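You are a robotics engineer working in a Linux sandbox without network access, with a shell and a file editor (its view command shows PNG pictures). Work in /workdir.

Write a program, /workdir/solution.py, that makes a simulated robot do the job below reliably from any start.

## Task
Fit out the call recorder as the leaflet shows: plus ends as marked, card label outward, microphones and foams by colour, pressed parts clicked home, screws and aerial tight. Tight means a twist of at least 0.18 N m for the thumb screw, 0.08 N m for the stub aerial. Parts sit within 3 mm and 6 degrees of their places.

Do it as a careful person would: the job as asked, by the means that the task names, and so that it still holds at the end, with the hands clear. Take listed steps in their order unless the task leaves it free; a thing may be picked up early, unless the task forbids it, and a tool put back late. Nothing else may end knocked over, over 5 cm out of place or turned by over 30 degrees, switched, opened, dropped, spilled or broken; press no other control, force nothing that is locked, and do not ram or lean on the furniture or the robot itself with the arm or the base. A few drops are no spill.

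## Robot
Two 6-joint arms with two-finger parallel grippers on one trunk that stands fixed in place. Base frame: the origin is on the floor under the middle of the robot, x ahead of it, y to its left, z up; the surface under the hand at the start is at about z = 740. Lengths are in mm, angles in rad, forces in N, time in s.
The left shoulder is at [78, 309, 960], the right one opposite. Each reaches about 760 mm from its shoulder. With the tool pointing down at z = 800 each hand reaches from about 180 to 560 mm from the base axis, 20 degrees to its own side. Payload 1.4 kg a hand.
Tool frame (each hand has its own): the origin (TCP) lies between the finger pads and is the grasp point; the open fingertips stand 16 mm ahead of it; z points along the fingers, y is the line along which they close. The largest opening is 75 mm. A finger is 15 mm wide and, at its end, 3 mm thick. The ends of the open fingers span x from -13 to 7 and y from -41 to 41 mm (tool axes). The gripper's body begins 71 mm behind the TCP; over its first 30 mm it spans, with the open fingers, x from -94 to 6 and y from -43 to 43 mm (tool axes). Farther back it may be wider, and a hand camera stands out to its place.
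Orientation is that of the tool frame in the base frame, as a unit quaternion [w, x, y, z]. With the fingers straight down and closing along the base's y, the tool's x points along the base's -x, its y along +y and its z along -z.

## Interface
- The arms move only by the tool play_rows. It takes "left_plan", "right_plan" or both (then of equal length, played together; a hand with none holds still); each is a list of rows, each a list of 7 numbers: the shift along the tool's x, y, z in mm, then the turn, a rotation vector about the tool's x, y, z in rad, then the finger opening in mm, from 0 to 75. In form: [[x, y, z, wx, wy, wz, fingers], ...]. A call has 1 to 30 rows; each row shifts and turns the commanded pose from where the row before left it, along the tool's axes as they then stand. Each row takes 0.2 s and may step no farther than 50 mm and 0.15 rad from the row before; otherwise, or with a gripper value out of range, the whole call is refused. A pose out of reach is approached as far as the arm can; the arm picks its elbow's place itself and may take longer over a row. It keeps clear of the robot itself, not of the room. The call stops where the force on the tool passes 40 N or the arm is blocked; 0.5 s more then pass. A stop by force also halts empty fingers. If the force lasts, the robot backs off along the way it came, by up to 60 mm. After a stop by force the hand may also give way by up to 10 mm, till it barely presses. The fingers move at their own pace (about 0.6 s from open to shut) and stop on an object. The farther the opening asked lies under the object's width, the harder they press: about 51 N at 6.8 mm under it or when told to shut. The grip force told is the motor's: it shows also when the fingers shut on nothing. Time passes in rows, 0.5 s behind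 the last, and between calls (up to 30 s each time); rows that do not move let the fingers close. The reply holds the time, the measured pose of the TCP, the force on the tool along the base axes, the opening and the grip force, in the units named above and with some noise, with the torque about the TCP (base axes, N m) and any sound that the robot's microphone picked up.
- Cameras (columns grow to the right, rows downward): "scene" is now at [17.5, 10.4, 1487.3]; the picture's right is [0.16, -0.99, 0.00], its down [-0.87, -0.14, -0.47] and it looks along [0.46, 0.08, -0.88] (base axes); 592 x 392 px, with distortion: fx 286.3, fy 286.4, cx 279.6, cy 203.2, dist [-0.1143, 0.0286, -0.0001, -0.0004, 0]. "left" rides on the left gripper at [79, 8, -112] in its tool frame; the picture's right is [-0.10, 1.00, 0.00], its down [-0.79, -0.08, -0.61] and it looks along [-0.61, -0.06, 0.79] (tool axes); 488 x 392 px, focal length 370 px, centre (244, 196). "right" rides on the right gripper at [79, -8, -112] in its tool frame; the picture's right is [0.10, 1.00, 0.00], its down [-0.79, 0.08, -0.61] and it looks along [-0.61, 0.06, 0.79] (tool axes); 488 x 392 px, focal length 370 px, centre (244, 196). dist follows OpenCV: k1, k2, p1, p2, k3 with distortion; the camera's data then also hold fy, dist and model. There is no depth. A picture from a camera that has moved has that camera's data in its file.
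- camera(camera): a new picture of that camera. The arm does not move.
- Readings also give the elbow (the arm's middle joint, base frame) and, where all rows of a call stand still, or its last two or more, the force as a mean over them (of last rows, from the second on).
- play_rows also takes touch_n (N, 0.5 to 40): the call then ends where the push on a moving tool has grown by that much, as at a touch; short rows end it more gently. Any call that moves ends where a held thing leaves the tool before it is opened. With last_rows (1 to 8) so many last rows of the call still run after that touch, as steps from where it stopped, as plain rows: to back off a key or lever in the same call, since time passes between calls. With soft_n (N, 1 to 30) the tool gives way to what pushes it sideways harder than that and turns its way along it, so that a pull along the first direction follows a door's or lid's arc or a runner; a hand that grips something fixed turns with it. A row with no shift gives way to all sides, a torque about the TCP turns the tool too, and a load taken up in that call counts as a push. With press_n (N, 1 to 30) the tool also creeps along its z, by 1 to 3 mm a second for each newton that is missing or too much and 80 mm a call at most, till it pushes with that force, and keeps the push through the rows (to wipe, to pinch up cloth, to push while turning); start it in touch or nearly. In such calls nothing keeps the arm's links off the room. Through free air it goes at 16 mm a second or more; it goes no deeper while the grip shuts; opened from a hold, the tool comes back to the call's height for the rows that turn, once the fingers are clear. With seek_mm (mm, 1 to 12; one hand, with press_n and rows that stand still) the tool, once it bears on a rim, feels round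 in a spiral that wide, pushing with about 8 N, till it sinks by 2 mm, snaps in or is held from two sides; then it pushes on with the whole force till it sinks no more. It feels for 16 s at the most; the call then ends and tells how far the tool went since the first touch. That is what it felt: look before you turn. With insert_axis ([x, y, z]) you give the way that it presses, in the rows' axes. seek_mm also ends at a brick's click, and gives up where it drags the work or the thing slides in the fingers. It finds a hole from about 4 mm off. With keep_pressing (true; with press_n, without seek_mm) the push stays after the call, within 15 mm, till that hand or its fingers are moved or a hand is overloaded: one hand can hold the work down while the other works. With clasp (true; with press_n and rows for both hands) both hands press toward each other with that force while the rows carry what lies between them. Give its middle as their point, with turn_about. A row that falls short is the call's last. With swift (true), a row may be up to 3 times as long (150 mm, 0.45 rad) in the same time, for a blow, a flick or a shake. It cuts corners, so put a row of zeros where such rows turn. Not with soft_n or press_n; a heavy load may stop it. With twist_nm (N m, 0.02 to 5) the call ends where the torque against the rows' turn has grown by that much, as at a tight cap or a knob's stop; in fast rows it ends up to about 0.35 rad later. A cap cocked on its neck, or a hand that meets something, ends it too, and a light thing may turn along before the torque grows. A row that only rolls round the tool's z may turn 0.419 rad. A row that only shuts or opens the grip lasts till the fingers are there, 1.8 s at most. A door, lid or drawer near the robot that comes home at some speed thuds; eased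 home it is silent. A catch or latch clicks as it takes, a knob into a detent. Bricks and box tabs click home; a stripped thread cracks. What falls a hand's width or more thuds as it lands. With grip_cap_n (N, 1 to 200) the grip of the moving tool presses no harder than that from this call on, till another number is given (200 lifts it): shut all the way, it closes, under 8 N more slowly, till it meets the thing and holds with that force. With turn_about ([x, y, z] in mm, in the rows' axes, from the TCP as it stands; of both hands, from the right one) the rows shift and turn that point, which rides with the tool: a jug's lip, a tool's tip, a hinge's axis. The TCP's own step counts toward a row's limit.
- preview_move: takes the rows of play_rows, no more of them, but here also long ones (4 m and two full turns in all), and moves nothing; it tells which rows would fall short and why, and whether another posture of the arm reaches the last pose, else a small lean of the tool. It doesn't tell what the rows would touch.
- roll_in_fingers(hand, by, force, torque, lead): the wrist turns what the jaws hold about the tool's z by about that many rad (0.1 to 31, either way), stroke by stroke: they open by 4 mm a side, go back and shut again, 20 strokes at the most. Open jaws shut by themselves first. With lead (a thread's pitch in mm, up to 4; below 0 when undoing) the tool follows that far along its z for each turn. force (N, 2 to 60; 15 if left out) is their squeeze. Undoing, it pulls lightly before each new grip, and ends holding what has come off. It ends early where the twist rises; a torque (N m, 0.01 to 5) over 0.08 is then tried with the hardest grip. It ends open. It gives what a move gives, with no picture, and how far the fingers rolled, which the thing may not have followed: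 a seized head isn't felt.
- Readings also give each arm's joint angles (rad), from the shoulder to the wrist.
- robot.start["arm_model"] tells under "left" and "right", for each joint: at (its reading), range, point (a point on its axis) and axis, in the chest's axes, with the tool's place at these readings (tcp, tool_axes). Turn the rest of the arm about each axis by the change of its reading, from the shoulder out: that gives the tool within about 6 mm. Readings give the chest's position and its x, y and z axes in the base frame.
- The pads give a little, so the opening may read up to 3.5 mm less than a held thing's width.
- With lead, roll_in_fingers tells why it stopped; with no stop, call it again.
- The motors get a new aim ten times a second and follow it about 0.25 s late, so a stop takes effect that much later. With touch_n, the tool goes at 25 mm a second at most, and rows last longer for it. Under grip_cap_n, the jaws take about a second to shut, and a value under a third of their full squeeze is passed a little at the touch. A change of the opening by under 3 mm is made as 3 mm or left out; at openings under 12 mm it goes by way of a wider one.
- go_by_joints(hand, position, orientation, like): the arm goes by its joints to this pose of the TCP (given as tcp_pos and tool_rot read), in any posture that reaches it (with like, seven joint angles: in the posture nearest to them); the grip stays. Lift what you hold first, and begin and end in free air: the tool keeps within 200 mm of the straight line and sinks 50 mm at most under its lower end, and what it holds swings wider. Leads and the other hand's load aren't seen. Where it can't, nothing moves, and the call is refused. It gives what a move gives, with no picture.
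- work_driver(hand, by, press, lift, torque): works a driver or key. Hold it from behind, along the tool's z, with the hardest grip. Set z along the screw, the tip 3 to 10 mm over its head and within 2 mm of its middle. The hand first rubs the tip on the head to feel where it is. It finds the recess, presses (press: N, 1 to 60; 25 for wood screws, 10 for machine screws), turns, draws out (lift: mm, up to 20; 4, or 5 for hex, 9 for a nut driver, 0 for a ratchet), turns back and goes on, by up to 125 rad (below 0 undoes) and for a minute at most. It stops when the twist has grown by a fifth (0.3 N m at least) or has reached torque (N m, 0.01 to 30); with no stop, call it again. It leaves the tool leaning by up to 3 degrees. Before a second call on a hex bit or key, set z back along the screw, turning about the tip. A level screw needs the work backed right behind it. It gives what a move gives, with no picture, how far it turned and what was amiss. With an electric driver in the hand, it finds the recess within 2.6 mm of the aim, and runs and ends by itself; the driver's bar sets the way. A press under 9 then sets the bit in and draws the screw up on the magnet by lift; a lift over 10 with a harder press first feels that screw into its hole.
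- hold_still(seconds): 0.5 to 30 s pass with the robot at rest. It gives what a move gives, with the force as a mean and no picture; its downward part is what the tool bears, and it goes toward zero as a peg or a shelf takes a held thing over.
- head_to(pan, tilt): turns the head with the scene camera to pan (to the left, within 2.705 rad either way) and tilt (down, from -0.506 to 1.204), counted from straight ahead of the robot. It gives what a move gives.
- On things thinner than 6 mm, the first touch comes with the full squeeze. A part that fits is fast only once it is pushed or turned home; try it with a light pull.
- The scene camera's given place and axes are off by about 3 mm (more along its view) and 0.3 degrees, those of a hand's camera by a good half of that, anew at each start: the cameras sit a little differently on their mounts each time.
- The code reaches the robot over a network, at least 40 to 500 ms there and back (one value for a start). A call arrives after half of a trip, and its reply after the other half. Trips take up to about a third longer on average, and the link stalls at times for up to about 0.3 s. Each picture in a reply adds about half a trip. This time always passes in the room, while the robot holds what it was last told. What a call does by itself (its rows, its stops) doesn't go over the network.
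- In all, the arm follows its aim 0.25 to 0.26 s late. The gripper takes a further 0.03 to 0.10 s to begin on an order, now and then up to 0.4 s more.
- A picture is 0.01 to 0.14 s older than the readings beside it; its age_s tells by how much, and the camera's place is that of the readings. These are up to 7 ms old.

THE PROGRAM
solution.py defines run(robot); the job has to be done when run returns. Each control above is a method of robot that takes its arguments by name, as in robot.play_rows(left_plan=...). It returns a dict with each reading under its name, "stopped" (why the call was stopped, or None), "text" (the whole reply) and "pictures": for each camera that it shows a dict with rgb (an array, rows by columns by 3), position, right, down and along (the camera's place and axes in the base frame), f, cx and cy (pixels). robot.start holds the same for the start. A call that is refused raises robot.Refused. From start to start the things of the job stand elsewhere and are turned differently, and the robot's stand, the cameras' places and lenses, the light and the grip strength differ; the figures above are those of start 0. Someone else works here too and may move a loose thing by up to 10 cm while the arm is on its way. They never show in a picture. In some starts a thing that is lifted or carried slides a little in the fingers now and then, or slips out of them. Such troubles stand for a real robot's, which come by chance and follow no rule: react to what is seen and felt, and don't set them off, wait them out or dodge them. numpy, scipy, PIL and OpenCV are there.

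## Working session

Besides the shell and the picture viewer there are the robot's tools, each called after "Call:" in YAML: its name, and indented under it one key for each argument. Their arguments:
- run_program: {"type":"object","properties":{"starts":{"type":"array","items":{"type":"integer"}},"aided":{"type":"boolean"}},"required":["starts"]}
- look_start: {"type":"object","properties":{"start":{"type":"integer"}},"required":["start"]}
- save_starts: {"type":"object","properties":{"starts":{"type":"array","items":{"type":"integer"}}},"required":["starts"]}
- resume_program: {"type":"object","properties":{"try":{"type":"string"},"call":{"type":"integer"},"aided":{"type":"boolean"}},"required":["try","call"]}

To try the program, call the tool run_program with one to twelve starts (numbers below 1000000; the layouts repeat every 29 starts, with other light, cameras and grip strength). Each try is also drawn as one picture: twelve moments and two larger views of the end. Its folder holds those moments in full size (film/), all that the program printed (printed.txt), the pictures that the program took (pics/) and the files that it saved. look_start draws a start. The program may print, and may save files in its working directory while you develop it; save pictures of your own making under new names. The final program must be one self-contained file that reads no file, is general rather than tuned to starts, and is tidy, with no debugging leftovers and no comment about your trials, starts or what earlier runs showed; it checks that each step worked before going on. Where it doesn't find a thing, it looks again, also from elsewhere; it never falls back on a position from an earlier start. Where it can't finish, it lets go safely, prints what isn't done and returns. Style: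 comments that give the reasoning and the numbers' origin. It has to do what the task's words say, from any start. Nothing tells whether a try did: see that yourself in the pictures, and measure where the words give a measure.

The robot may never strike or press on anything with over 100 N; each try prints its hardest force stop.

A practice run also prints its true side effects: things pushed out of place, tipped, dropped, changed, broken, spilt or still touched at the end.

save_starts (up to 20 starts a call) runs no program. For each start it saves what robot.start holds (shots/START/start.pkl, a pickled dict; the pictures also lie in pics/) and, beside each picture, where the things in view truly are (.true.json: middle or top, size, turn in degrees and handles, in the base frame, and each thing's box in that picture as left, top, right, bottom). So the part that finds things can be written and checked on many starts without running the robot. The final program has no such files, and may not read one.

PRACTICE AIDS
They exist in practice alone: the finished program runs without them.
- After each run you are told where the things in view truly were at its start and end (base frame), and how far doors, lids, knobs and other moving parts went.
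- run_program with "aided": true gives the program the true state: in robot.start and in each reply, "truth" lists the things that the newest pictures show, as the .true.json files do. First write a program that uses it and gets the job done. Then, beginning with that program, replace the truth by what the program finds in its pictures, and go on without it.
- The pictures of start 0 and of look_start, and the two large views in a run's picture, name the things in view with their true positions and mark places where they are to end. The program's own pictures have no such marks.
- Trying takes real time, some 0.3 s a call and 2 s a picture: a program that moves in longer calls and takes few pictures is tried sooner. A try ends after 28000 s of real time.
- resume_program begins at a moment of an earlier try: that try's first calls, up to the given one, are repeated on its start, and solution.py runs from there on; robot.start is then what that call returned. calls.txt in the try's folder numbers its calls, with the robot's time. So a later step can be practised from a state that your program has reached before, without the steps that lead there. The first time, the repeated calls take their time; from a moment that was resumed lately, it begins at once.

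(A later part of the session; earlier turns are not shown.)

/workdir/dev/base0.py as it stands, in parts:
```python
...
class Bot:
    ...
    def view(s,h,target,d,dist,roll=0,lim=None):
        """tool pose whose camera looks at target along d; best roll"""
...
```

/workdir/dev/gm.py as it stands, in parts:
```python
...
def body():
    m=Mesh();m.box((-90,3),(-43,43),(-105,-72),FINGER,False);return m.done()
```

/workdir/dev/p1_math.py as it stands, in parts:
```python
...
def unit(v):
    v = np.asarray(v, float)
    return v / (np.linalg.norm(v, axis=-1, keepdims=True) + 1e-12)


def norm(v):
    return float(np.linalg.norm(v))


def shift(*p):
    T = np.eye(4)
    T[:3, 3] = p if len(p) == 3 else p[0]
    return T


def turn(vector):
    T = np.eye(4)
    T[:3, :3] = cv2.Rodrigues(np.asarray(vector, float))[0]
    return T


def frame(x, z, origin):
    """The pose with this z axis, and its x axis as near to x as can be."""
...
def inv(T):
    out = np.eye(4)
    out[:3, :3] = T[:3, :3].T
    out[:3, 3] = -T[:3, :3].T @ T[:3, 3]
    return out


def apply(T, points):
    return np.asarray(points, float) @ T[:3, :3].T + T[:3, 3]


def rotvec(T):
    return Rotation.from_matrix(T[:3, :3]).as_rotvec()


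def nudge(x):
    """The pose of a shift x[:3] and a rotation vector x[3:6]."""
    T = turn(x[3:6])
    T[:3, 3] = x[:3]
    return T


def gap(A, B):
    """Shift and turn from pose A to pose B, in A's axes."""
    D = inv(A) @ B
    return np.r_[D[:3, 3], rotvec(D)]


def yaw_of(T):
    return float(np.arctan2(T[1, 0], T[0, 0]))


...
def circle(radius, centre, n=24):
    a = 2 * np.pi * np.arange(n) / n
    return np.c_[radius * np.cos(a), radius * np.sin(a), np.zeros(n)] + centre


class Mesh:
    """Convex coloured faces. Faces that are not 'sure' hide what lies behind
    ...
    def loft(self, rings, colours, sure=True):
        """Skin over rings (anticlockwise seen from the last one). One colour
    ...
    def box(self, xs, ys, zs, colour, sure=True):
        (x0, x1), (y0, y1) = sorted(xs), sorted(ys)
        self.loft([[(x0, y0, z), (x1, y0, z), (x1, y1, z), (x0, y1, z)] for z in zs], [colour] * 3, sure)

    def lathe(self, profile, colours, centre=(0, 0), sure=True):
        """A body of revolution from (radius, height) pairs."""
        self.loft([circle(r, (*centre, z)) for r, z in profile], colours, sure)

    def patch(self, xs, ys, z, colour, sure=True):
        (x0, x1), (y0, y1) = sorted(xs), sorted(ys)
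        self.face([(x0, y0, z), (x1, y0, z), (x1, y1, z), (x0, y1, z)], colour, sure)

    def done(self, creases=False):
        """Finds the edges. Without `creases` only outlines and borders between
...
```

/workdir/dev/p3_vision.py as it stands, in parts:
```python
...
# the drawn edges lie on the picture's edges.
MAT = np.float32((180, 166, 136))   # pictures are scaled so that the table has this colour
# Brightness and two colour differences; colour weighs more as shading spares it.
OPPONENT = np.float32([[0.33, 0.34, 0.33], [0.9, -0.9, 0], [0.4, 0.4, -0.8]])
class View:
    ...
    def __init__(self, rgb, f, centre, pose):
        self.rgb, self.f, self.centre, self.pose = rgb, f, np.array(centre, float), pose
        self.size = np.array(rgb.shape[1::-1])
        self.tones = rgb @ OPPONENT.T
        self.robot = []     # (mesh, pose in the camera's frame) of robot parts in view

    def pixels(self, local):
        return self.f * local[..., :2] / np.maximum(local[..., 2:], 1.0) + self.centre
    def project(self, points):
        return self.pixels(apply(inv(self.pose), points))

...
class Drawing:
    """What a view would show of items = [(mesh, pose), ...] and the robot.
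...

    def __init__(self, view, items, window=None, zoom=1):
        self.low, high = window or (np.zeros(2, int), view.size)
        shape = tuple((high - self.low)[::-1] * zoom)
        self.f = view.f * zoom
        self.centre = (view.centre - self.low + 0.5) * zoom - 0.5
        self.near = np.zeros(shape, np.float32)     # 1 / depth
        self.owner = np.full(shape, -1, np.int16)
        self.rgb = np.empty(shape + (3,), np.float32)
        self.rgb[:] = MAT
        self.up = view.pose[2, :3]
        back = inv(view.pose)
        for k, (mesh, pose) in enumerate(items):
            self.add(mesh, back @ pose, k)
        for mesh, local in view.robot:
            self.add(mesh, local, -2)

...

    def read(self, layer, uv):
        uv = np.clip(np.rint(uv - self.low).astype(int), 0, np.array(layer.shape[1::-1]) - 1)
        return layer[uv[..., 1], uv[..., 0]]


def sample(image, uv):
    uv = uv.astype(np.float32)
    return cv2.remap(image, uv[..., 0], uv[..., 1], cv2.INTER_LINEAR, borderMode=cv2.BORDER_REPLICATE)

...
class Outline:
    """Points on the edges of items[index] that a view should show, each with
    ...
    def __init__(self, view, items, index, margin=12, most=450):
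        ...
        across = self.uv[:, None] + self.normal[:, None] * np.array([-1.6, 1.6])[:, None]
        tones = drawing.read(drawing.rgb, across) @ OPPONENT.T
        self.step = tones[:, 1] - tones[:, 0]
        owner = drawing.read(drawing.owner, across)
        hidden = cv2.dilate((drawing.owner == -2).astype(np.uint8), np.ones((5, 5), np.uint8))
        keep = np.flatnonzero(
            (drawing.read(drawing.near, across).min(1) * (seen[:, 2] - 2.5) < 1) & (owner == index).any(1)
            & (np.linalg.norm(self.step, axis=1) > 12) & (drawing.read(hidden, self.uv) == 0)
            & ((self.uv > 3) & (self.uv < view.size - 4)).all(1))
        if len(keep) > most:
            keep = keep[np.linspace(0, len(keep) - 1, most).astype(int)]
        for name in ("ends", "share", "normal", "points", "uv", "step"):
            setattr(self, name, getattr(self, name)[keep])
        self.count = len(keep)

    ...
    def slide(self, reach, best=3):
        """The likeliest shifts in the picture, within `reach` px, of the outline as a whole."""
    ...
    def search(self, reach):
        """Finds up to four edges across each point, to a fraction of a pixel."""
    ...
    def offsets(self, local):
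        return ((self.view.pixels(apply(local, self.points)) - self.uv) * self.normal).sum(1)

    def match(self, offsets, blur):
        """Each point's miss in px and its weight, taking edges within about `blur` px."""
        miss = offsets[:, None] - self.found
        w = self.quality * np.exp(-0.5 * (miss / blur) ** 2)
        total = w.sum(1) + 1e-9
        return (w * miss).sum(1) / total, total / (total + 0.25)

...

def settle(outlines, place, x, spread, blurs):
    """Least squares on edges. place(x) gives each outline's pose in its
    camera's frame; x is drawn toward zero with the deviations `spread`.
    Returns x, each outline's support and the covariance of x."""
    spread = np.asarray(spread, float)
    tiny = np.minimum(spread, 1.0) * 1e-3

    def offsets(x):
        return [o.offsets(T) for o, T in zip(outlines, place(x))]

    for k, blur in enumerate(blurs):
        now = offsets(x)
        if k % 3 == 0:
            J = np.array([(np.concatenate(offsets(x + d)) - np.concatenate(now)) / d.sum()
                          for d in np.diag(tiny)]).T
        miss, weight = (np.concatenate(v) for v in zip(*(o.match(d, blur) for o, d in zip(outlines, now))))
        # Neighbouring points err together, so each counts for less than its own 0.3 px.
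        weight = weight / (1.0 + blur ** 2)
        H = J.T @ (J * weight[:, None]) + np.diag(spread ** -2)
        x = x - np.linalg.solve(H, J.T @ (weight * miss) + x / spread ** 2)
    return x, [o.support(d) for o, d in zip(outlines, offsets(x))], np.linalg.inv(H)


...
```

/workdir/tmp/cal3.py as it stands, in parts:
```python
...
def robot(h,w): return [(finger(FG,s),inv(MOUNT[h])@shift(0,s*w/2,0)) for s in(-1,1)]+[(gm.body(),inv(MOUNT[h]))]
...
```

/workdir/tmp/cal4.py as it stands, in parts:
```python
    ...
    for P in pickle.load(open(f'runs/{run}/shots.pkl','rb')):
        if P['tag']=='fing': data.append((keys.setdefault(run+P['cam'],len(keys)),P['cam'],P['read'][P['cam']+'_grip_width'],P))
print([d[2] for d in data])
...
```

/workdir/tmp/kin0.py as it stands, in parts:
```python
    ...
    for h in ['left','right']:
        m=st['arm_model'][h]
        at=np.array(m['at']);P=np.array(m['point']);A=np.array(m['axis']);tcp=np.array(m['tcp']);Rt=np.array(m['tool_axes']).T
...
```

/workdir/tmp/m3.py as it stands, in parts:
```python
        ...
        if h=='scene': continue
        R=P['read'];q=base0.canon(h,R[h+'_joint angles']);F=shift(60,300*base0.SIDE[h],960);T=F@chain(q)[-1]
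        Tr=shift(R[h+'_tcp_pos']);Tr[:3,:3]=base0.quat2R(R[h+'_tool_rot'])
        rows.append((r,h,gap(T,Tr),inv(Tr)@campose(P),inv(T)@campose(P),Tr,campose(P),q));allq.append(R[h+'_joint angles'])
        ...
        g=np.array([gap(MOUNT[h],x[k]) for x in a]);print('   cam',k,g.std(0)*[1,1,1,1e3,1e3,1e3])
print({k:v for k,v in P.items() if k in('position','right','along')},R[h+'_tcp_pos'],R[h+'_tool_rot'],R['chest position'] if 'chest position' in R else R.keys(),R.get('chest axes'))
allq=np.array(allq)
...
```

```bash
cd /workdir; cat > dev/p2_models.py <<'E'
from p1_math import *

# ------------------------------------------------------------------ models
# Sizes were measured from pictures of the parts, and colours are as they look
# once the table has been scaled to MAT. Each thing's z axis points up as it
# stands or is fitted, from its lowest point; a cell's runs from minus to plus.
TABLE = 740.0
MAT = (180, 166, 136)
GREEN, GREY, HOLE = (72, 84, 48), (140, 132, 120), (12, 13, 10)
BLACK, STEEL, BRASS = (45, 43, 41), (150, 142, 130), (150, 110, 35)
RED, YELLOW, ORANGE, BLUE = (165, 45, 35), (190, 150, 30), (195, 105, 40), (47, 62, 95)
WHITE, WOOD = (200, 187, 172), (200, 160, 105)

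# Places in the case: x runs along the deck toward the yellow socket, y toward the deck.
FLOOR, RIM, DECK, LID_TOP = 7.0, 28.0, 40.0, 45.0
CRADLES = [(-56, 2), (-56, -44), (8, 2), (8, -44)]
SLOT, RING, STUD = (66, -46), (66, 2), (0, 60.3)
BOSSES = [(-102.2, -21), (102.2, -21)]
SOCKETS = {"red": (-85, 60.3), "yellow": (85, 60.3)}


def slab(xs, ys, zs):
    """A box for the collision test."""
    low, high = np.sort([xs, ys, zs], 1).T
    return shift((low + high) / 2), (high - low) / 2, False


def drum(radius, zs, centre=(0, 0)):
    """An upright cylinder for the collision test."""
    return shift(*centre, np.mean(zs)), np.array([radius, radius, (zs[1] - zs[0]) / 2]), True


class Kind:
    """A sort of thing: how it looks, the room it takes and how it can rest.
    A rest is (tilt of its axis, height of its middle over what it rests on)."""

    def __init__(self, mesh, solids, rests=((0, None),), turns=1):
        self.mesh, self.solids = mesh, solids
        self.turns = turns          # how often it looks the same in a full turn; 0 if round
        self.length = mesh.points[:, 2].max()
        self.middle = np.array([0, 0, self.length / 2])
        self.size = np.linalg.norm(mesh.points - self.middle, axis=1).max()
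        self.big = self.size > 100
        self.rests = [(tilt, self.length / 2 if height is None else height) for tilt, height in rests]
        self.dots = mesh.dots(self.size / 9)
        balls = []
        for pose, half, is_round in solids:
            r = min(half.min(), 14)
            lines = [np.linspace(r - h, h - r, int((h - r) / max(r, 8) + 1.8)) for h in half]
            points = np.stack(np.meshgrid(*lines), -1).reshape(-1, 3)
            if is_round:
                points = points[np.hypot(*points[:, :2].T) <= half[0] - r + 0.01] if r == half[0] else \
                    np.vstack([circle(half[0] - r, (0, 0, z), 8) for z in lines[2]])
            balls += [(*p, r) for p in apply(pose, points)]
        self.balls = np.array(balls)


def make_case():
    m = Mesh()
    m.box((-115, 115), (39.7, 81), (2.6, DECK), GREEN)
    m.loft([[(d - 115, d - 81, z), (115 - d, d - 81, z), (115 - d, 38.8 - d, z), (d - 115, 38.8 - d, z)]
            for d, z in ((0, 2.6), (0, RIM), (2.8, RIM), (2.8, FLOOR))], [None, GREEN, GREEN, GREEN, GREY])
    m.lathe([(2.9, DECK), (2.9, 48)], [None, BRASS, BRASS], STUD)
    m.lathe([(12.9, FLOOR), (12.9, 15.3), (9.9, 15.3), (9.9, FLOOR + 0.1)], [None, BLACK, BLACK, BLACK, GREY], RING)
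    m.box((51, 81), (-51.5, -40.5), (FLOOR, 19), GREY, sure=False)
    solids = [slab((-115, 115), (39.7, 81), (0, DECK)), slab((-115, 115), (-81, 39), (0, FLOOR)),
              slab((-115, 115), (-81, -78.2), (0, RIM)), slab((-115, 115), (36, 39), (0, RIM)),
              drum(3, (DECK, 49), STUD), drum(13, (FLOOR, 16), RING), slab((51, 81), (-51.5, -40.5), (FLOOR, 20))]
    for s, colour, boss, socket in zip((-1, 1), (RED, YELLOW), BOSSES, SOCKETS.values()):
        m.box((s * 92.15, s * 112.2), (-30.1, -11.9), (FLOOR, RIM + 0.3), GREEN)
        m.face(circle(3.07, (*boss, RIM + 0.4)), HOLE)
        m.face(circle(14, (*socket, DECK + 0.1), 32), colour)
        m.face(circle(6.1, (*socket, DECK + 0.2)), HOLE)
        solids += [slab((s * 112, s * 115), (-81, 39), (0, RIM)), slab((s * 92, s * 113), (-30, -12), (0, RIM))]
    for x, y in CRADLES:
        m.patch((x + 1.2, x + 12.2), (y - 2, y + 2), FLOOR + 0.1, RED)
        m.patch((x + 4.7, x + 8.7), (y - 5.5, y + 5.5), FLOOR + 0.1, RED)
        for s in (-1, 1):
            m.box((x + s * 26, x + s * 29), (y - 7, y + 7), (FLOOR, 27.7), STEEL, sure=False)
            for t in (-1, 1):
                m.box((x + s * 16.85, x + s * 22.25), (y + t * 13.65, y + t * 15.65), (FLOOR, 21.1), BLACK)
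            solids += [slab((x + s * 25, x + s * 29), (y - 7, y + 7), (FLOOR, 28)),
                       slab((x + s * 17, x + s * 22), (y - 15.6, y + 15.6), (FLOOR, 21))]
    return Kind(m.done(creases=True), solids)


def make_lid():
    m = Mesh()
    m.box((-115, 115), (-59.9, 59.9), (6, 22.8), GREEN)       # it stands on four tabs, 6 mm high
    m.box((-34.4, 34.4), (-4.85, 4.85), (22.8, 40.9), BLACK)
    for x, _ in BOSSES:
        m.face(circle(3.5, (x, 0, 22.9)), HOLE)
    return Kind(m.done(creases=True), [slab((-115, 115), (-60, 60), (0, 23)), slab((-35, 35), (-5, 5), (23, 41))], turns=2)


def make_plank(length, width, height, more=()):
    m = Mesh()
    m.box((-length, length), (-width, width), (0, height), WOOD)
    return Kind(m.done(creases=True), [slab((-length, length), (-width, width), (0, height)), *more], turns=2)


def make_leaflet():
    """An A3 sheet on a stand, leaning back by 33 degrees."""
    lean, m = turn(0.57 * Y), Mesh()
    m.face(apply(lean, [(0, 210, 2), (0, -210, 2), (0, -210, 301), (0, 210, 301)]), WHITE)
    return Kind(m.done(), [(lean @ shift(20, 0, 150), np.array([25, 212, 158]), False)])


def make_card():
    m = Mesh()
    m.box((-11.95, 11.95), (-1, 1), (0, 32), BLUE)
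    m.face([(-9.7, -1.1, 14.6), (9.7, -1.1, 14.6), (9.7, -1.1, 29.1), (-9.7, -1.1, 29.1)], WHITE)
    return Kind(m.done(), [slab((-12, 12), (-1.5, 1.5), (0, 32))])


def make_round(profile, colours, drums, rests, shiny=None):
    """A turned part. The edges of its shiny steel end are not relied on."""
    m = Mesh()
    m.lathe(profile, colours)
    if shiny:
        m.lathe(shiny, [STEEL] * len(shiny) + [None], sure=False)
    return Kind(m.done(), [drum(r, zs) for r, *zs in drums], rests, turns=0)


def make_microphone(colour):
    return make_round([(9.7, 12.2), (10.1, 12.6), (10.1, 31.4), (9.7, 31.8), (7.8, 31.8), (7.8, 63.5), (6.1, 65.2)],
                      [colour] * 5 + [BLACK] * 3, [(5, 0, 12), (10.5, 12, 32), (8, 32, 65)],
                      [(1.64, 10), (0, 20.6)], shiny=[(4, 0), (4.9, 1), (4.9, 12.2)])


def make_foam(colour):
    return make_round([(13.5, 0), (15.9, 3), (15.9, 28.8), (13.2, 37)], [colour] * 5, [(16, 0, 38)], [(0, None), (1.57, 16)])


CASE, LID, LEAFLET, CARD = make_case(), make_lid(), make_leaflet(), make_card()
BLOCK = make_plank(120, 60.2, 30)
# The board has sixteen pegs and, at x = -78, the card's holder.
BOARD = make_plank(110, 65, 8.6, [slab((-94, -62), (-41, -29), (8, 21))] + [
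    slab((x - 3, x + 3), (y - 2, y + 2), (8, 13)) for x in (-23, 14, 51, 88) for y in (-46.7, -23.3, 23.3, 46.7)])
CELL = make_round([(10.8, 0), (12.7, 0), (12.7, 31.6), (12.7, 47.4), (12.5, 48.1), (10.8, 48.1)],
                  [STEEL, BLUE, BLUE, ORANGE, BLUE, BLUE, STEEL], [(13, 0, 48.5)], [(1.571, 13), (0, None)])
DRIER = make_round([(9.35, 0), (9.35, 8.6), (9.35, 20.4), (9.35, 28.9), (8.8, 29.5)],
                   [WHITE, WHITE, ORANGE, WHITE, WHITE, WHITE], [(9.5, 0, 30)], [(0, None), (1.571, 9.5)])
SCREW = make_round([(11.4, 31.8), (12.75, 33.1), (12.75, 44.4), (11.4, 45.8)], [BLACK] * 5,
                   [(3, 0, 23), (6, 23, 32), (12.7, 32, 46)], [(1.571, 12.6), (1.26, 9), (0, 0)],
                   shiny=[(1.7, 0), (2.7, 1.5), (2.7, 23), (6, 23), (6, 31.8)])
AERIAL = make_round([(10.4, 0), (10.4, 4.7), (10.4, 20), (4.4, 27), (4.4, 60.2), (3.4, 68.3)],
                    [BRASS, BRASS] + [BLACK] * 5, [(10.5, 0, 23), (4.5, 23, 69)], [(0, None), (1.571, 10.5), (1.71, 7.5)])
MICROPHONES = {"red": make_microphone(RED), "yellow": make_microphone(YELLOW)}
FOAMS = {"red": make_foam(RED), "yellow": make_foam(YELLOW)}

# A finger's sections: z, x of its far edge, y of its inner and outer faces. Its near face is at x = 6.2.
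SECTIONS = np.array([(-61, -76, 3.1, 24.5), (-53.1, -66.5, 3.1, 25.25), (-10.6, -29.6, 0.97, 7.55),
                     (2.7, -16.8, 0, 5.17), (16.2, -4.65, 0.03, 2.8)])


def make_finger(s):
    m = Mesh()
    m.loft([[(x, s * a, z), (6.2, s * a, z), (6.2, s * b, z), (x, s * b, z)][::s] for z, x, a, b in SECTIONS], [BLACK] * 6)
    if s > 0:
        m.box((-12, 6.5), (-36, 25), (-72, -61), BLACK, sure=False)       # its rack
    return m.done()


def make_body():
    m = Mesh()
    m.box((-92, 4), (-43, 43), (-105, -71), BLACK, sure=False)
    return m.done()


FINGERS, BODY = {s: make_finger(s) for s in (-1, 1)}, make_body()
E
python3 - <<'E'
s=open('/workdir/dev/p1_math.py').read()
s+='''
    def dots(self, step):
        """About one point for each `step` squared of the surface: its place, its
        normal times the area it stands for, and its colour."""
        corners, owner = zip(*[(f[[0, i, i + 1]], k) for k, f in enumerate(self.faces) for i in range(1, len(f) - 1)])
        a, b, c = np.array(corners).transpose(1, 0, 2)
        total = np.cumsum(np.linalg.norm(np.cross(b - a, c - a), axis=1) / 2)
        n = int(total[-1] / step ** 2)
        k = np.searchsorted(total, (np.arange(n) + 0.5) * total[-1] / n)
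        s, t = (np.arange(n)[:, None] * r % 1 for r in (0.7548777, 0.5698403))      # spread evenly
        points = a[k] + np.sqrt(s) * (b[k] - a[k] + t * (c[k] - b[k]))
        face = np.array(owner)[k]
        return points, self.normal[face] * total[-1] / n, self.colour[face]
'''
open('/workdir/dev/p1_math.py','w').write(s)
E
cd dev; python3 -c "
from p2_models import *
for k in 'CASE LID LEAFLET CARD BLOCK BOARD CELL DRIER SCREW AERIAL'.split(): K=globals()[k];print(k,len(K.dots[0]),len(K.balls),len(K.mesh.faces),K.size)
"
```

```text
CASE 475 398 293 142.28127072808985
LID 338 70 14 130.46766840869043
LEAFLET 117 360 1 294.17290006062046
CARD 412 9 7 19.995061890376835
BLOCK 352 45 6 135.08900769492683
BOARD 313 154 6 127.84165987658326
CELL 527 2 122 27.197288467786638
DRIER 597 2 98 17.463819742542007
SCREW 348 18 171 25.580656754665235
AERIAL 204 5 122 35.69849436600933
```

```bash
cd /workdir; cp dev/p3_vision.py dev/old_p3.py; cp dev/p4_arm.py dev/old_p4.py
python3 - <<'E'
s=open('dev/p1_math.py').read()
s=s.replace('''def yaw_of(T):''','''def about(point, x):
    """The motion nudge(x) with its turn about `point`."""
    return shift(point) @ nudge(x) @ shift(-np.asarray(point, float))


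def lever(T, origin, point):
    """Maps a small motion about `origin`, in T's axes, to that of `point` in the base's."""
    R = T[:3, :3]
    return np.block([[R, np.cross(R.T, point - origin).T], [np.zeros((3, 3)), R]])


def yaw_of(T):''')
open('dev/p1_math.py','w').write(s)
s=open('dev/p2_models.py').read()
s=s.replace("mesh.dots(self.size / 9)","mesh.dots(self.size / (9 if self.big else 6.5))")
open('dev/p2_models.py','w').write(s)
s=open('dev/p3_vision.py').read()
s=s.replace("from p1_math import *","from p2_models import *").replace("MAT = np.float32((180, 166, 136))   # pictures are scaled so that the table has this colour\n","")
s=s.replace('''        self.robot = []     # (mesh, pose in the camera's frame) of robot parts in view
''','''        self.robot = []     # (mesh, pose in the camera's frame) of robot parts in view
        self.blind = np.zeros(rgb.shape[:2], np.uint8)      # pixels that tell nothing
''')
s=s.replace('''            & ((self.uv > 3) & (self.uv < view.size - 4)).all(1))
''','''            & ((self.uv > 3) & (self.uv < view.size - 4)).all(1) & (pixel(view.blind, self.uv) == 0))
''')
s=s.replace('''    def read(self, layer, uv):
        uv = np.clip(np.rint(uv - self.low).astype(int), 0, np.array(layer.shape[1::-1]) - 1)
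        return layer[uv[..., 1], uv[..., 0]]
''','''    def read(self, layer, uv):
        return pixel(layer, uv - self.low)


def pixel(image, uv):
    uv = np.clip(np.rint(uv).astype(int), 0, np.array(image.shape[1::-1]) - 1)
    return image[uv[..., 1], uv[..., 0]]
''')
s=s.replace("window=None, zoom=1)","window=None)").replace("[::-1] * zoom)","[::-1])").replace("view.f * zoom","view.f").replace("(view.centre - self.low + 0.5) * zoom - 0.5","view.centre - self.low")
a=s.index('def settle(')
s=s[:a]+'''def settle(outline, place, x, prior, blurs):
    """Least squares on edges. place(x) is the outline's pose in the camera's
    frame; x is drawn toward zero with the information matrix `prior`.
    Returns x, the outline's support and the information that it adds."""
    for k, blur in enumerate(blurs):
        now = outline.offsets(place(x))
        if k % 3 == 0:
            J = np.array([(outline.offsets(place(x + d)) - now) / d.sum()
                          for d in np.diag(np.repeat([1e-3, 1e-5], 3))]).T
        miss, weight = outline.match(now, blur)
        # Neighbouring points err together, so each counts for less than its own 0.3 px.
        weight = weight / (1.0 + blur ** 2)
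        H = J.T @ (J * weight[:, None])
        x = x - np.linalg.solve(H + prior, J.T @ (weight * miss) + prior @ x)
    return x, outline.support(outline.offsets(place(x))), H


WIDE = (3.5, 3, 2.5, 2, 1.6, 1.3, 1, 1, 0.8)
NARROW = (1.5, 1.2, 1, 0.8, 0.7, 0.7)


def fit(view, items, centre, cov):
    """Moves items[0] about `centre` onto the picture's edges, given the
    covariance of that motion. Returns as settle() does, or None."""
    (mesh, pose), others, back = items[0], items[1:], inv(view.pose)
    prior = np.linalg.inv(cov)

    def place(x):
        return back @ about(centre, x) @ pose

    def outline(x, margin=12):
        return Outline(view, [(mesh, about(centre, x) @ pose)] + others, 0, margin)

    first = outline(np.zeros(6))
    if first.count < 12:
        return None
    # First the outline is slid about as a whole, also turned a little round the line of sight.
    middle = apply(pose, first.points).mean(0)
    J = np.array([(view.project(apply(about(centre, d), middle)) - view.project(middle)) / 1e-4
                  for d in np.eye(6) * 1e-4]).T
    reach = int(np.clip(3 * np.sqrt(np.linalg.eigvalsh(J @ cov @ J.T)[-1]), 4, 48))
    gain = cov @ J.T @ np.linalg.inv(J @ cov @ J.T + np.eye(2) * 0.25)
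    ray = np.r_[0, 0, 0, unit(middle - view.pose[:3, 3])]
    roll = cov @ ray / np.sqrt(ray @ cov @ ray)
    roll -= gain @ J @ roll
    starts = []
    for k in (0, -1.3, 1.3) if abs(roll @ ray) * norm(first.uv.std(0)) > 2.5 else (0,):
        shape = outline(k * roll) if k else first
        if shape.count >= 12:
            starts += [(score * np.exp(-0.01 * (x @ prior @ x)), x) for score, d in shape.slide(reach, 2)
                       for x in [k * roll + gain @ d]]
    starts.sort(key=lambda s: -s[0])
    best = None
    for score, x in starts[:3]:
        if score < 0.75 * starts[0][0]:
            break
        for blurs, span in ((WIDE, 7), (WIDE[3:], 4), (NARROW, 3))[int(reach <= 8):]:
            shape = outline(x, span)
            if shape.count < 12:
                break
            shape.search(span)
            x, support, H = settle(shape, place, x, prior, blurs)
        else:
            if best is None or support > best[1]:
                best = x, support, H
    return best


def hues(rgb):
    """Brightness and hue, each in units of its usual scatter."""
    rgb = np.asarray(rgb, np.float32)
    level = rgb.sum(-1) / 3 + 20
    return np.stack([np.log(level) / 0.28, (rgb[..., 0] - rgb[..., 1]) / level / 0.055,
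                     (rgb[..., 1] - rgb[..., 2]) / level / 0.06], -1)


def misfit(a, b):
    d = a - b
    return np.log1p(np.einsum("...i,...i", d, d) / 2)


class Clues:
    """For each pixel, how much better a colour explains it than the things
    that are known already. This finds things anywhere, to a few mm."""

    def __init__(self, view, items, play):
        self.view, self.play = view, play
        self.hues = hues(view.rgb)
        self.costs = {}
        self.rest = self.cost(MAT).copy()
        self.near = np.zeros_like(self.rest)
        self.open = view.blind == 0
        self.explain(items)

    def cost(self, colour):
        if colour not in self.costs:
            self.costs[colour] = misfit(self.hues, hues(np.multiply(colour, 0.92 if colour != MAT else 1)))
        return self.costs[colour]

    def explain(self, items, window=None):
        """Takes known things into account; they may be drawn `play` px off."""
        drawing = Drawing(self.view, items, window)
        (u, v), (h, w), k = drawing.low, drawing.near.shape, self.play
        area = np.s_[v:v + h, u:u + w]
        drawn = cv2.copyMakeBorder(hues(drawing.rgb), k, k, k, k, cv2.BORDER_REPLICATE)
        for i, j in ((k, k), (0, k), (2 * k, k), (k, 0), (k, 2 * k)):
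            self.rest[area] = np.minimum(self.rest[area], misfit(self.hues[area], drawn[i:i + h, j:j + w]))
        self.near[area] = np.maximum(self.near[area], drawing.near)
        self.open[area] &= cv2.dilate((drawing.owner == -2).astype(np.uint8), np.ones((5, 5), np.uint8)) == 0

    def maps(self, kind):
        colours, index = np.unique(kind.dots[2], axis=0, return_inverse=True)
        return np.array([(self.rest - self.cost(tuple(c))) * self.open for c in colours]), index.ravel()

    def weigh(self, kind, maps, attitude, centres, stride=1):
        """The clues under a thing in this attitude at each of `centres`: their sum
        over its whole area, as a mean, and the share of that area that is in sight."""
        (layers, index), view = maps, self.view
        back = inv(view.pose)
        R = (back @ attitude)[:3, :3]
        centres = apply(back, centres).astype(np.float32)
        area = np.maximum(-unit(centres) @ (kind.dots[1][::stride] @ R.T).T, 0).astype(np.float32)
        used = area.any(0)
        area, P = area[:, used], centres[:, None] + ((kind.dots[0][::stride][used] - kind.middle) @ R.T).astype(np.float32)
        u, v = (np.rint(P[..., i] / np.maximum(P[..., 2], 1) * view.f + view.centre[i]).astype(np.int32) for i in (0, 1))
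        at = np.clip(v, 0, view.size[1] - 1) * view.size[0] + np.clip(u, 0, view.size[0] - 1)
        shown = area * ((u >= 0) & (u < view.size[0]) & (v >= 0) & (v < view.size[1])
                        & self.open.take(at) & (self.near.take(at) * (P[..., 2] - 9) < 1))
        whole = area.sum(1) + 1e-6
        total = (shown * layers.take(at + index[::stride][used] * self.rest.size)).sum(1)
        return total * stride, total / whole, shown.sum(1) / whole
'''
open('dev/p3_vision.py','w').write(s)
E
cat > dev/p4_arm.py <<'E'
from p3_vision import *

# --------------------------------------------------------------------- arm
# Joint angles q are counted from the posture with the upper arm upright and
# the tool straight down; the lengths are those of robot.start["arm_model"].
HALF = np.pi / 2
LOW = np.array([-2.58, -1.536, 0.035 - HALF, -1.536 - HALF, -1.536, -2.059])
HIGH = np.array([2.58, 2.059, 3.054 - HALF, 1.536 - HALF, 1.536, 2.059])
LINKS = [(Z, (0, 0, 0)), (Y, (20, 0, 0)), (Y, (0, 0, 264)), (Y, (245, 0, 60)), (X, (0, 0, -74)), (Z, (0, 0, 0))]
DOWN = turn(np.pi * Y)
FLANGE = DOWN @ shift(44, 0, 166.3)
FOREARM, BEND = np.hypot(245, 60), np.arctan2(245, 60)
# The hand cameras' mean places on the tool; each start's own is measured.
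MOUNT = {"left": shift(78.65, 8.1, -111.0) @ turn((-0.4940, -0.5494, 1.6025)),
         "right": shift(79.15, -7.8, -111.5) @ turn((-0.5327, -0.4844, 1.4159))}
# Measured on the joints: stiffness in N mm / rad, the lag behind the command
# that friction causes, and half the play between motor and link, in rad.
STIFF = np.array([80, 80, 80, 10, 10, 10]) * 1e3
DRAG = np.array([5.5, 21, 13, 12, 10, 9]) * 1e-3
PLAY = np.array([3, 0, 0, 0, 1.5, 1.5]) * 1e-3
# What a fit of joint offsets and the foot's place leaves over, in mm and rad.
STRAY = np.repeat([0.6, 0.003], 3)


def chain(q):
    """The six joints' frames and the tool's, seen from the arm's foot."""
    frames, T = [], np.eye(4)
    for (axis, offset), angle in zip(LINKS, q):
        step = turn(axis * angle)
        step[:3, 3] = offset
        T = T @ step
        frames.append(T)
    return frames + [T @ FLANGE]


def angles(T):
    """The inverse of chain() with the elbow up; None out of reach."""
    wrist = T[:3, 3] - T[:3, :3] @ (44, 0, 166.3)
    swing = np.arctan2(wrist[1], wrist[0])
    M = (turn(-swing * Z) @ T @ DOWN)[:3, :3]
    pitch = np.arctan2(M[0, 2], M[2, 2])
    x, z = np.hypot(*wrist[:2]) - 20 + 74 * np.sin(pitch), wrist[2] + 74 * np.cos(pitch)
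    cos = (x * x + z * z - 264 ** 2 - FOREARM ** 2) / (2 * 264 * FOREARM)
    if abs(cos) > 1:
        return None
    elbow = np.arccos(cos)
    shoulder = np.arctan2(x, z) - np.arctan2(FOREARM * np.sin(elbow), 264 + FOREARM * cos)
    return np.array([swing, shoulder, elbow - BEND, pitch - shoulder - elbow + BEND,
                     np.arcsin(min(max(-M[1, 2], -1), 1)), np.arctan2(M[1, 0], M[1, 1])])


def slack(q):
    """How far a posture is from the joints' ends and from the stretched elbow."""
    return float(min((q - LOW).min(), (HIGH - q).min(), q[2] + BEND - 0.15))


def jacobian(frames, point):
    """Shift of a point, and the turn, for each joint (base axes)."""
    axes = np.array([F[:3, :3] @ axis for F, (axis, _) in zip(frames, LINKS)])
    return np.vstack([np.cross(axes, point - np.array([F[:3, 3] for F in frames[:6]])).T, axes.T])


def finger_balls():
    """Balls (x, y, z, radius) that fill the finger on the +y side when shut."""
    balls = []
    for z in (14.8, 10, 5, 0, -6, -13, -21, -30, -40, -50, -60):
        far, inner, outer = (np.interp(z, SECTIONS[:, 0], SECTIONS[:, k]) for k in (1, 2, 3))
        r = (outer - inner) / 2
        balls += [(x, inner + r, z, r) for x in np.linspace(far + r, 6.4 - r, int((6.4 - far) / (4 + r)) + 1)]
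    return np.array(balls)


FINGER = finger_balls()
PALM = np.array([(x, y, -86, 15) for x in (-79, -56, -33, -9) for y in (-29, -10, 10, 29)]
                + [(x, y, z, 4) for x in (-90, 2) for y in np.linspace(-40, 40, 7) for z in (-75, -97)]
                + [(-44, 0, z, 34) for z in (-115, -140, -166)]
                + [(x, 0, -124, 10) for x in range(-5, 80, 14)]       # the camera's stalk
                + [(86, 0, -122, 26)], float)                         # the camera, on either hand


def hand_balls(opening):
    finger = FINGER + (0, opening / 2, 0, 0)
    return np.vstack([finger, finger * (1, -1, 1, 1), PALM])


def moved(T, balls):
    return np.c_[apply(T, balls[:, :3]), balls[:, 3]]


def camera_pose(picture):
    return frame(picture["right"], picture["along"], picture["position"])


class Obstacles:
    """Boxes and cylinders, as (pose, half sizes, is round), and the table."""

    def __init__(self, solids, balls=None):
        self.poses = np.array([s[0] for s in solids]).reshape(-1, 4, 4)
        self.half = np.array([s[1] for s in solids], float).reshape(-1, 3)
        self.round = np.array([s[2] for s in solids], bool)
        self.span = np.einsum("kij,kj->ki", np.abs(self.poses[:, :3, :3]), self.half)
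        self.balls = balls      # the other arm

    def distances(self, balls, far=30.0, table=True):
        """Each ball's distance from the nearest obstacle, `far` at most."""
        p, r = balls[:, :3], balls[:, 3]
        out = np.minimum(p[:, 2] - TABLE, far + r) if table else far + r
        close = (np.abs(p[:, None] - self.poses[:, :3, 3]) < self.span + (r + far)[:, None, None]).all(-1)
        i, k = np.nonzero(close)
        local = np.abs(np.einsum("ni,nij->nj", p[i] - self.poses[k, :3, 3], self.poses[k, :3, :3]))
        local[:, 0] = np.where(self.round[k], np.hypot(local[:, 0], local[:, 1]), local[:, 0])
        local[self.round[k], 1] = -1e3
        d = local - self.half[k]
        np.minimum.at(out, i, np.sqrt((np.maximum(d, 0) ** 2).sum(1)) + np.minimum(d.max(1, initial=-1e3), 0))
        if self.balls is not None:
            # The robot keeps its arms apart by itself; 20 mm more spares it that.
            big = np.flatnonzero(r > 12)
            apart = np.linalg.norm(p[big, None] - self.balls[:, :3], axis=-1) - self.balls[:, 3]
            out[big] = np.minimum(out[big], apart.min(1) - 20)
        return out - r

    def clearance(self, balls, **options):
        return float(self.distances(balls, **options).min())


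class Belief:
    """A Kalman filter over the errors of arms, cameras and things. Each look
    ties a thing to a camera, and so mends both by what is least sure."""

    def __init__(self):
        self.cov, self.nodes = np.zeros((0, 0)), []

    def add(self, node, spread):
        node.slot = slice(len(self.cov), len(self.cov) + len(spread))
        self.cov = np.pad(self.cov, (0, len(spread)))
        self.nodes.append(node)
        self.reset(node.slot, spread)

    def reset(self, slot, spread):
        self.cov[slot] = self.cov[:, slot] = 0
        self.loosen(slot, spread)

    def loosen(self, slot, spread):
        self.cov[slot, slot] += np.diag(np.square(spread))

    def update(self, A, S, x, C):
        """A maps the errors to a motion of covariance S, which was found to be x with covariance C."""
        K = self.cov @ A.T @ np.linalg.inv(S)
        self.cov -= K @ (S - C) @ K.T
        self.cov = (self.cov + self.cov.T) / 2
        for node in self.nodes:
            node.correct(K[node.slot] @ x)


class Body:
    """A thing or the head's camera. It lies at `local` on its parent: the
    base (None), another thing or a hand."""

    def __init__(self, belief, name, kind=None):
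        self.belief, self.name, self.kind = belief, name, kind
        self.parent, self.local = None, np.eye(4)
        self.known = self.fitted = False
        belief.add(self, np.zeros(6))

    @property
    def base(self):
        return np.eye(4) if self.parent is None else self.parent.pose

    @property
    def pose(self):
        return self.base @ self.local

    @property
    def centre(self):
        return apply(self.pose, self.kind.middle if self.kind else np.zeros(3))

    def put(self, pose, spread, parent=None):
        """Sets the pose, with its scatter in the parent's axes."""
        self.parent, self.known = parent, True
        self.local = inv(self.base) @ pose
        self.belief.reset(self.slot, spread)

    def motion(self, point):
        """How each error of the filter moves a point of this body."""
        A = np.zeros((6, len(self.belief.cov))) if self.parent is None else self.parent.motion(point)
        A[:, self.slot] = lever(self.base, self.centre, point)
        return A

    def correct(self, x):
        self.local = about(apply(self.local, self.kind.middle if self.kind else np.zeros(3)), x) @ self.local


class Arm:
    """One arm. All poses are true ones: the readings' errors (an offset on each
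    joint, a misplaced foot and a stray rest at the tool) are measured by eye."""

    def __init__(self, robot, belief, name):
        self.robot, self.belief, self.name = robot, belief, name
        self.side = 1 if name == "left" else -1
        self.stand = shift(60, 300 * self.side, 960)
        self.error = np.zeros(18)
        belief.add(self, np.r_[[0.015, 0.015, 0.015, 0.035, 0.035, 0.04], [5] * 3, [0.01] * 3, STRAY])
        self.correct(self.error)
        self.mount, self.told_mount = MOUNT[name], None
        self.q = np.zeros(6)
        self.heard = ""
        self.take(robot.start)
        self.grip = self.width
        self.aim = self.motors.copy()           # the commanded joint angles

    def correct(self, x):
        self.error = self.error + x
        self.foot, self.stray = self.stand @ nudge(self.error[6:12]), nudge(self.error[12:])

    def motion(self, point):
        frames, A = self.frames(self.q), np.zeros((6, len(self.belief.cov)))
        A[:, self.slot] = np.hstack([jacobian(frames, point), lever(self.foot, self.foot[:3, 3], point),
                                     lever(frames[-1], frames[-1][:3, 3], point)])
        return A

    def take(self, reply):
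        s, a = self.side, np.radians(np.degrees(reply[self.name + "_joint angles"]).round(1))
        read = shift(reply[self.name + "_tcp_pos"])
        read[:3, :3] = Rotation.from_quat(np.roll(reply[self.name + "_tool_rot"], -1)).as_matrix()
        self.weigh(np.array([-s * a[0], a[1], a[3] - HALF, a[4] - HALF, s * (a[5] - HALF), s * a[6]]), read)
        self.width = reply[self.name + "_grip_width"]
        self.reply = reply

    def weigh(self, q, read):
        """The angles come in steps of 0.1 degrees (0.6 mrad of error), the tool's
        place to 0.1 mm and its turn to 0.8 mrad; all are weighed together."""
        frames = [self.stand @ F for F in chain(q)]
        T = frames[-1]
        J, noise = jacobian(frames, T[:3, 3]), np.diag((np.repeat([0.1, 8e-4], 3) / 6e-4) ** 2)
        self.motors = q + J.T @ np.linalg.solve(J @ J.T + noise, np.r_[(read - T)[:3, 3], rotvec(read @ inv(T))])
        q = np.clip(self.q, self.motors - PLAY, self.motors + PLAY)
        # The stray error belongs to a posture, so it fades as the arm moves on.
        keep, part = np.exp(-norm(q - self.q) / 0.7), slice(self.slot.stop - 6, self.slot.stop)
        self.belief.cov[part] *= keep
        self.belief.cov[:, part] *= keep
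        self.belief.loosen(part, STRAY * np.sqrt(1 - keep ** 2))
        self.correct(np.r_[np.zeros(12), (keep - 1) * self.error[12:]])
        self.q = q

    def frames(self, q):
        frames = [self.foot @ F for F in chain(q + self.error[:6])]
        return frames[:6] + [frames[6] @ self.stray]

    @property
    def pose(self):
        return self.frames(self.q)[-1]

    def solve(self, T, margin=0.07):
        """The readings that put the tool at T, if it can go there."""
        q = angles(inv(self.foot) @ T @ inv(self.stray))
        if q is None or slack(q) < margin or slack(q - self.error[:6]) < margin:
            return None
        return q - self.error[:6]

    def balls(self, q, hand):
        """The arm as balls, given those that ride on the tool."""
        frames = self.frames(q)
        shoulder, elbow, wrist, bend = (frames[k][:3, 3] for k in (1, 2, 3, 4))
        along = np.linspace(0.2, 1, 5)[:, None]
        links = np.vstack([shoulder + (elbow - shoulder) * along, elbow + (wrist - elbow) * along,
                           bend + 40 * frames[3][:3, 0]])
        return np.vstack([moved(frames[-1], hand), np.c_[links, np.full(len(links), 46)]])

    def play(self, aims, **options):
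        """Sends commanded joint angles as rows, cut to the rows' limits."""
        rows, last = [], self.aim
        T = chain(last)[-1]
        for aim in aims:
            n = int(np.abs(aim - last).max() / 0.12) + 1
            while True:
                poses = [chain(last + (aim - last) * k / n)[-1] for k in range(1, n + 1)]
                steps = [gap(A, B) for A, B in zip([T] + poses, poses)]
                if all(norm(s[:3]) < 48 and norm(s[3:]) < 0.145 for s in steps):
                    break
                n += 1
            rows += [[*map(float, s), float(self.grip)] for s in steps]
            last, T = aim, poses[-1]
        self.aim = last.copy()
        for k in range(0, len(rows), 30):
            self.take(self.robot.play_rows(**{self.name + "_plan": rows[k:k + 30]}, **options))
            self.heard += self.reply["text"]
            if self.reply["stopped"]:
                self.aim = self.motors.copy()
                return False
        return True

    def resync(self):
        """Rows are relative, so after a stop the command is set anew, in free air."""
        T = self.stand @ chain(self.motors)[-1]
        self.aim = self.motors.copy()
        self.take(self.robot.go_by_joints(hand=self.name, position=T[:3, 3].tolist(),
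                                          orientation=np.roll(Rotation.from_matrix(T[:3, :3]).as_quat(), 1).tolist()))

    def follow(self, path, rest=2, **options):
        """Goes along joint angles, leading each joint by its friction."""
        aims, lead, last = [], np.clip(self.aim - self.q, -DRAG - PLAY, DRAG + PLAY), self.q
        for q in path:
            lead = np.where(np.abs(q - last) > 1e-3, np.sign(q - last) * (DRAG + PLAY), lead)
            aims.append(q + lead)
            last = q
        return self.play(aims + aims[-1:] * rest, **options)

    def line(self, T, step=15.0, start=None):
        """Joint angles along the straight way to T; None if it leaves the reach."""
        start = self.pose if start is None else start
        way = gap(start, T)
        n = int(max(norm(way[:3]) / step, norm(way[3:]) / 0.08)) + 1
        path = [self.solve(start @ nudge(way * k / n), 0.02) for k in range(1, n + 1)]
        return None if any(q is None for q in path) else path

    def set_grip(self, opening, **options):
        self.grip = opening
        return self.play([self.aim], **options)
E
python3 - <<'E'
import sys;sys.path.insert(0,'/workdir/dev')
from p4_arm import *
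import old_p4
for h,d in(('left',[0.243,-0.65,1.219,0.003,0,0]),('right',[-0.239,-1.025,0.884,0.001,0,0])):
    M=old_p4.MOUNT[h]@nudge(np.array(d));print(M[:3,3].round(2),rotvec(M).round(4),gap(M,MOUNT[h]).round(4))
E
```

```text
[  78.55    8.07 -110.89] [-0.494  -0.545   1.6024] [ 0.0206 -0.0167 -0.154  -0.0029 -0.0026 -0.0002]
[  79.19   -7.81 -111.47] [-0.5327 -0.4831  1.4159] [ 0.0095  0.0527  0.0073 -0.0008 -0.0009 -0.0001]
```

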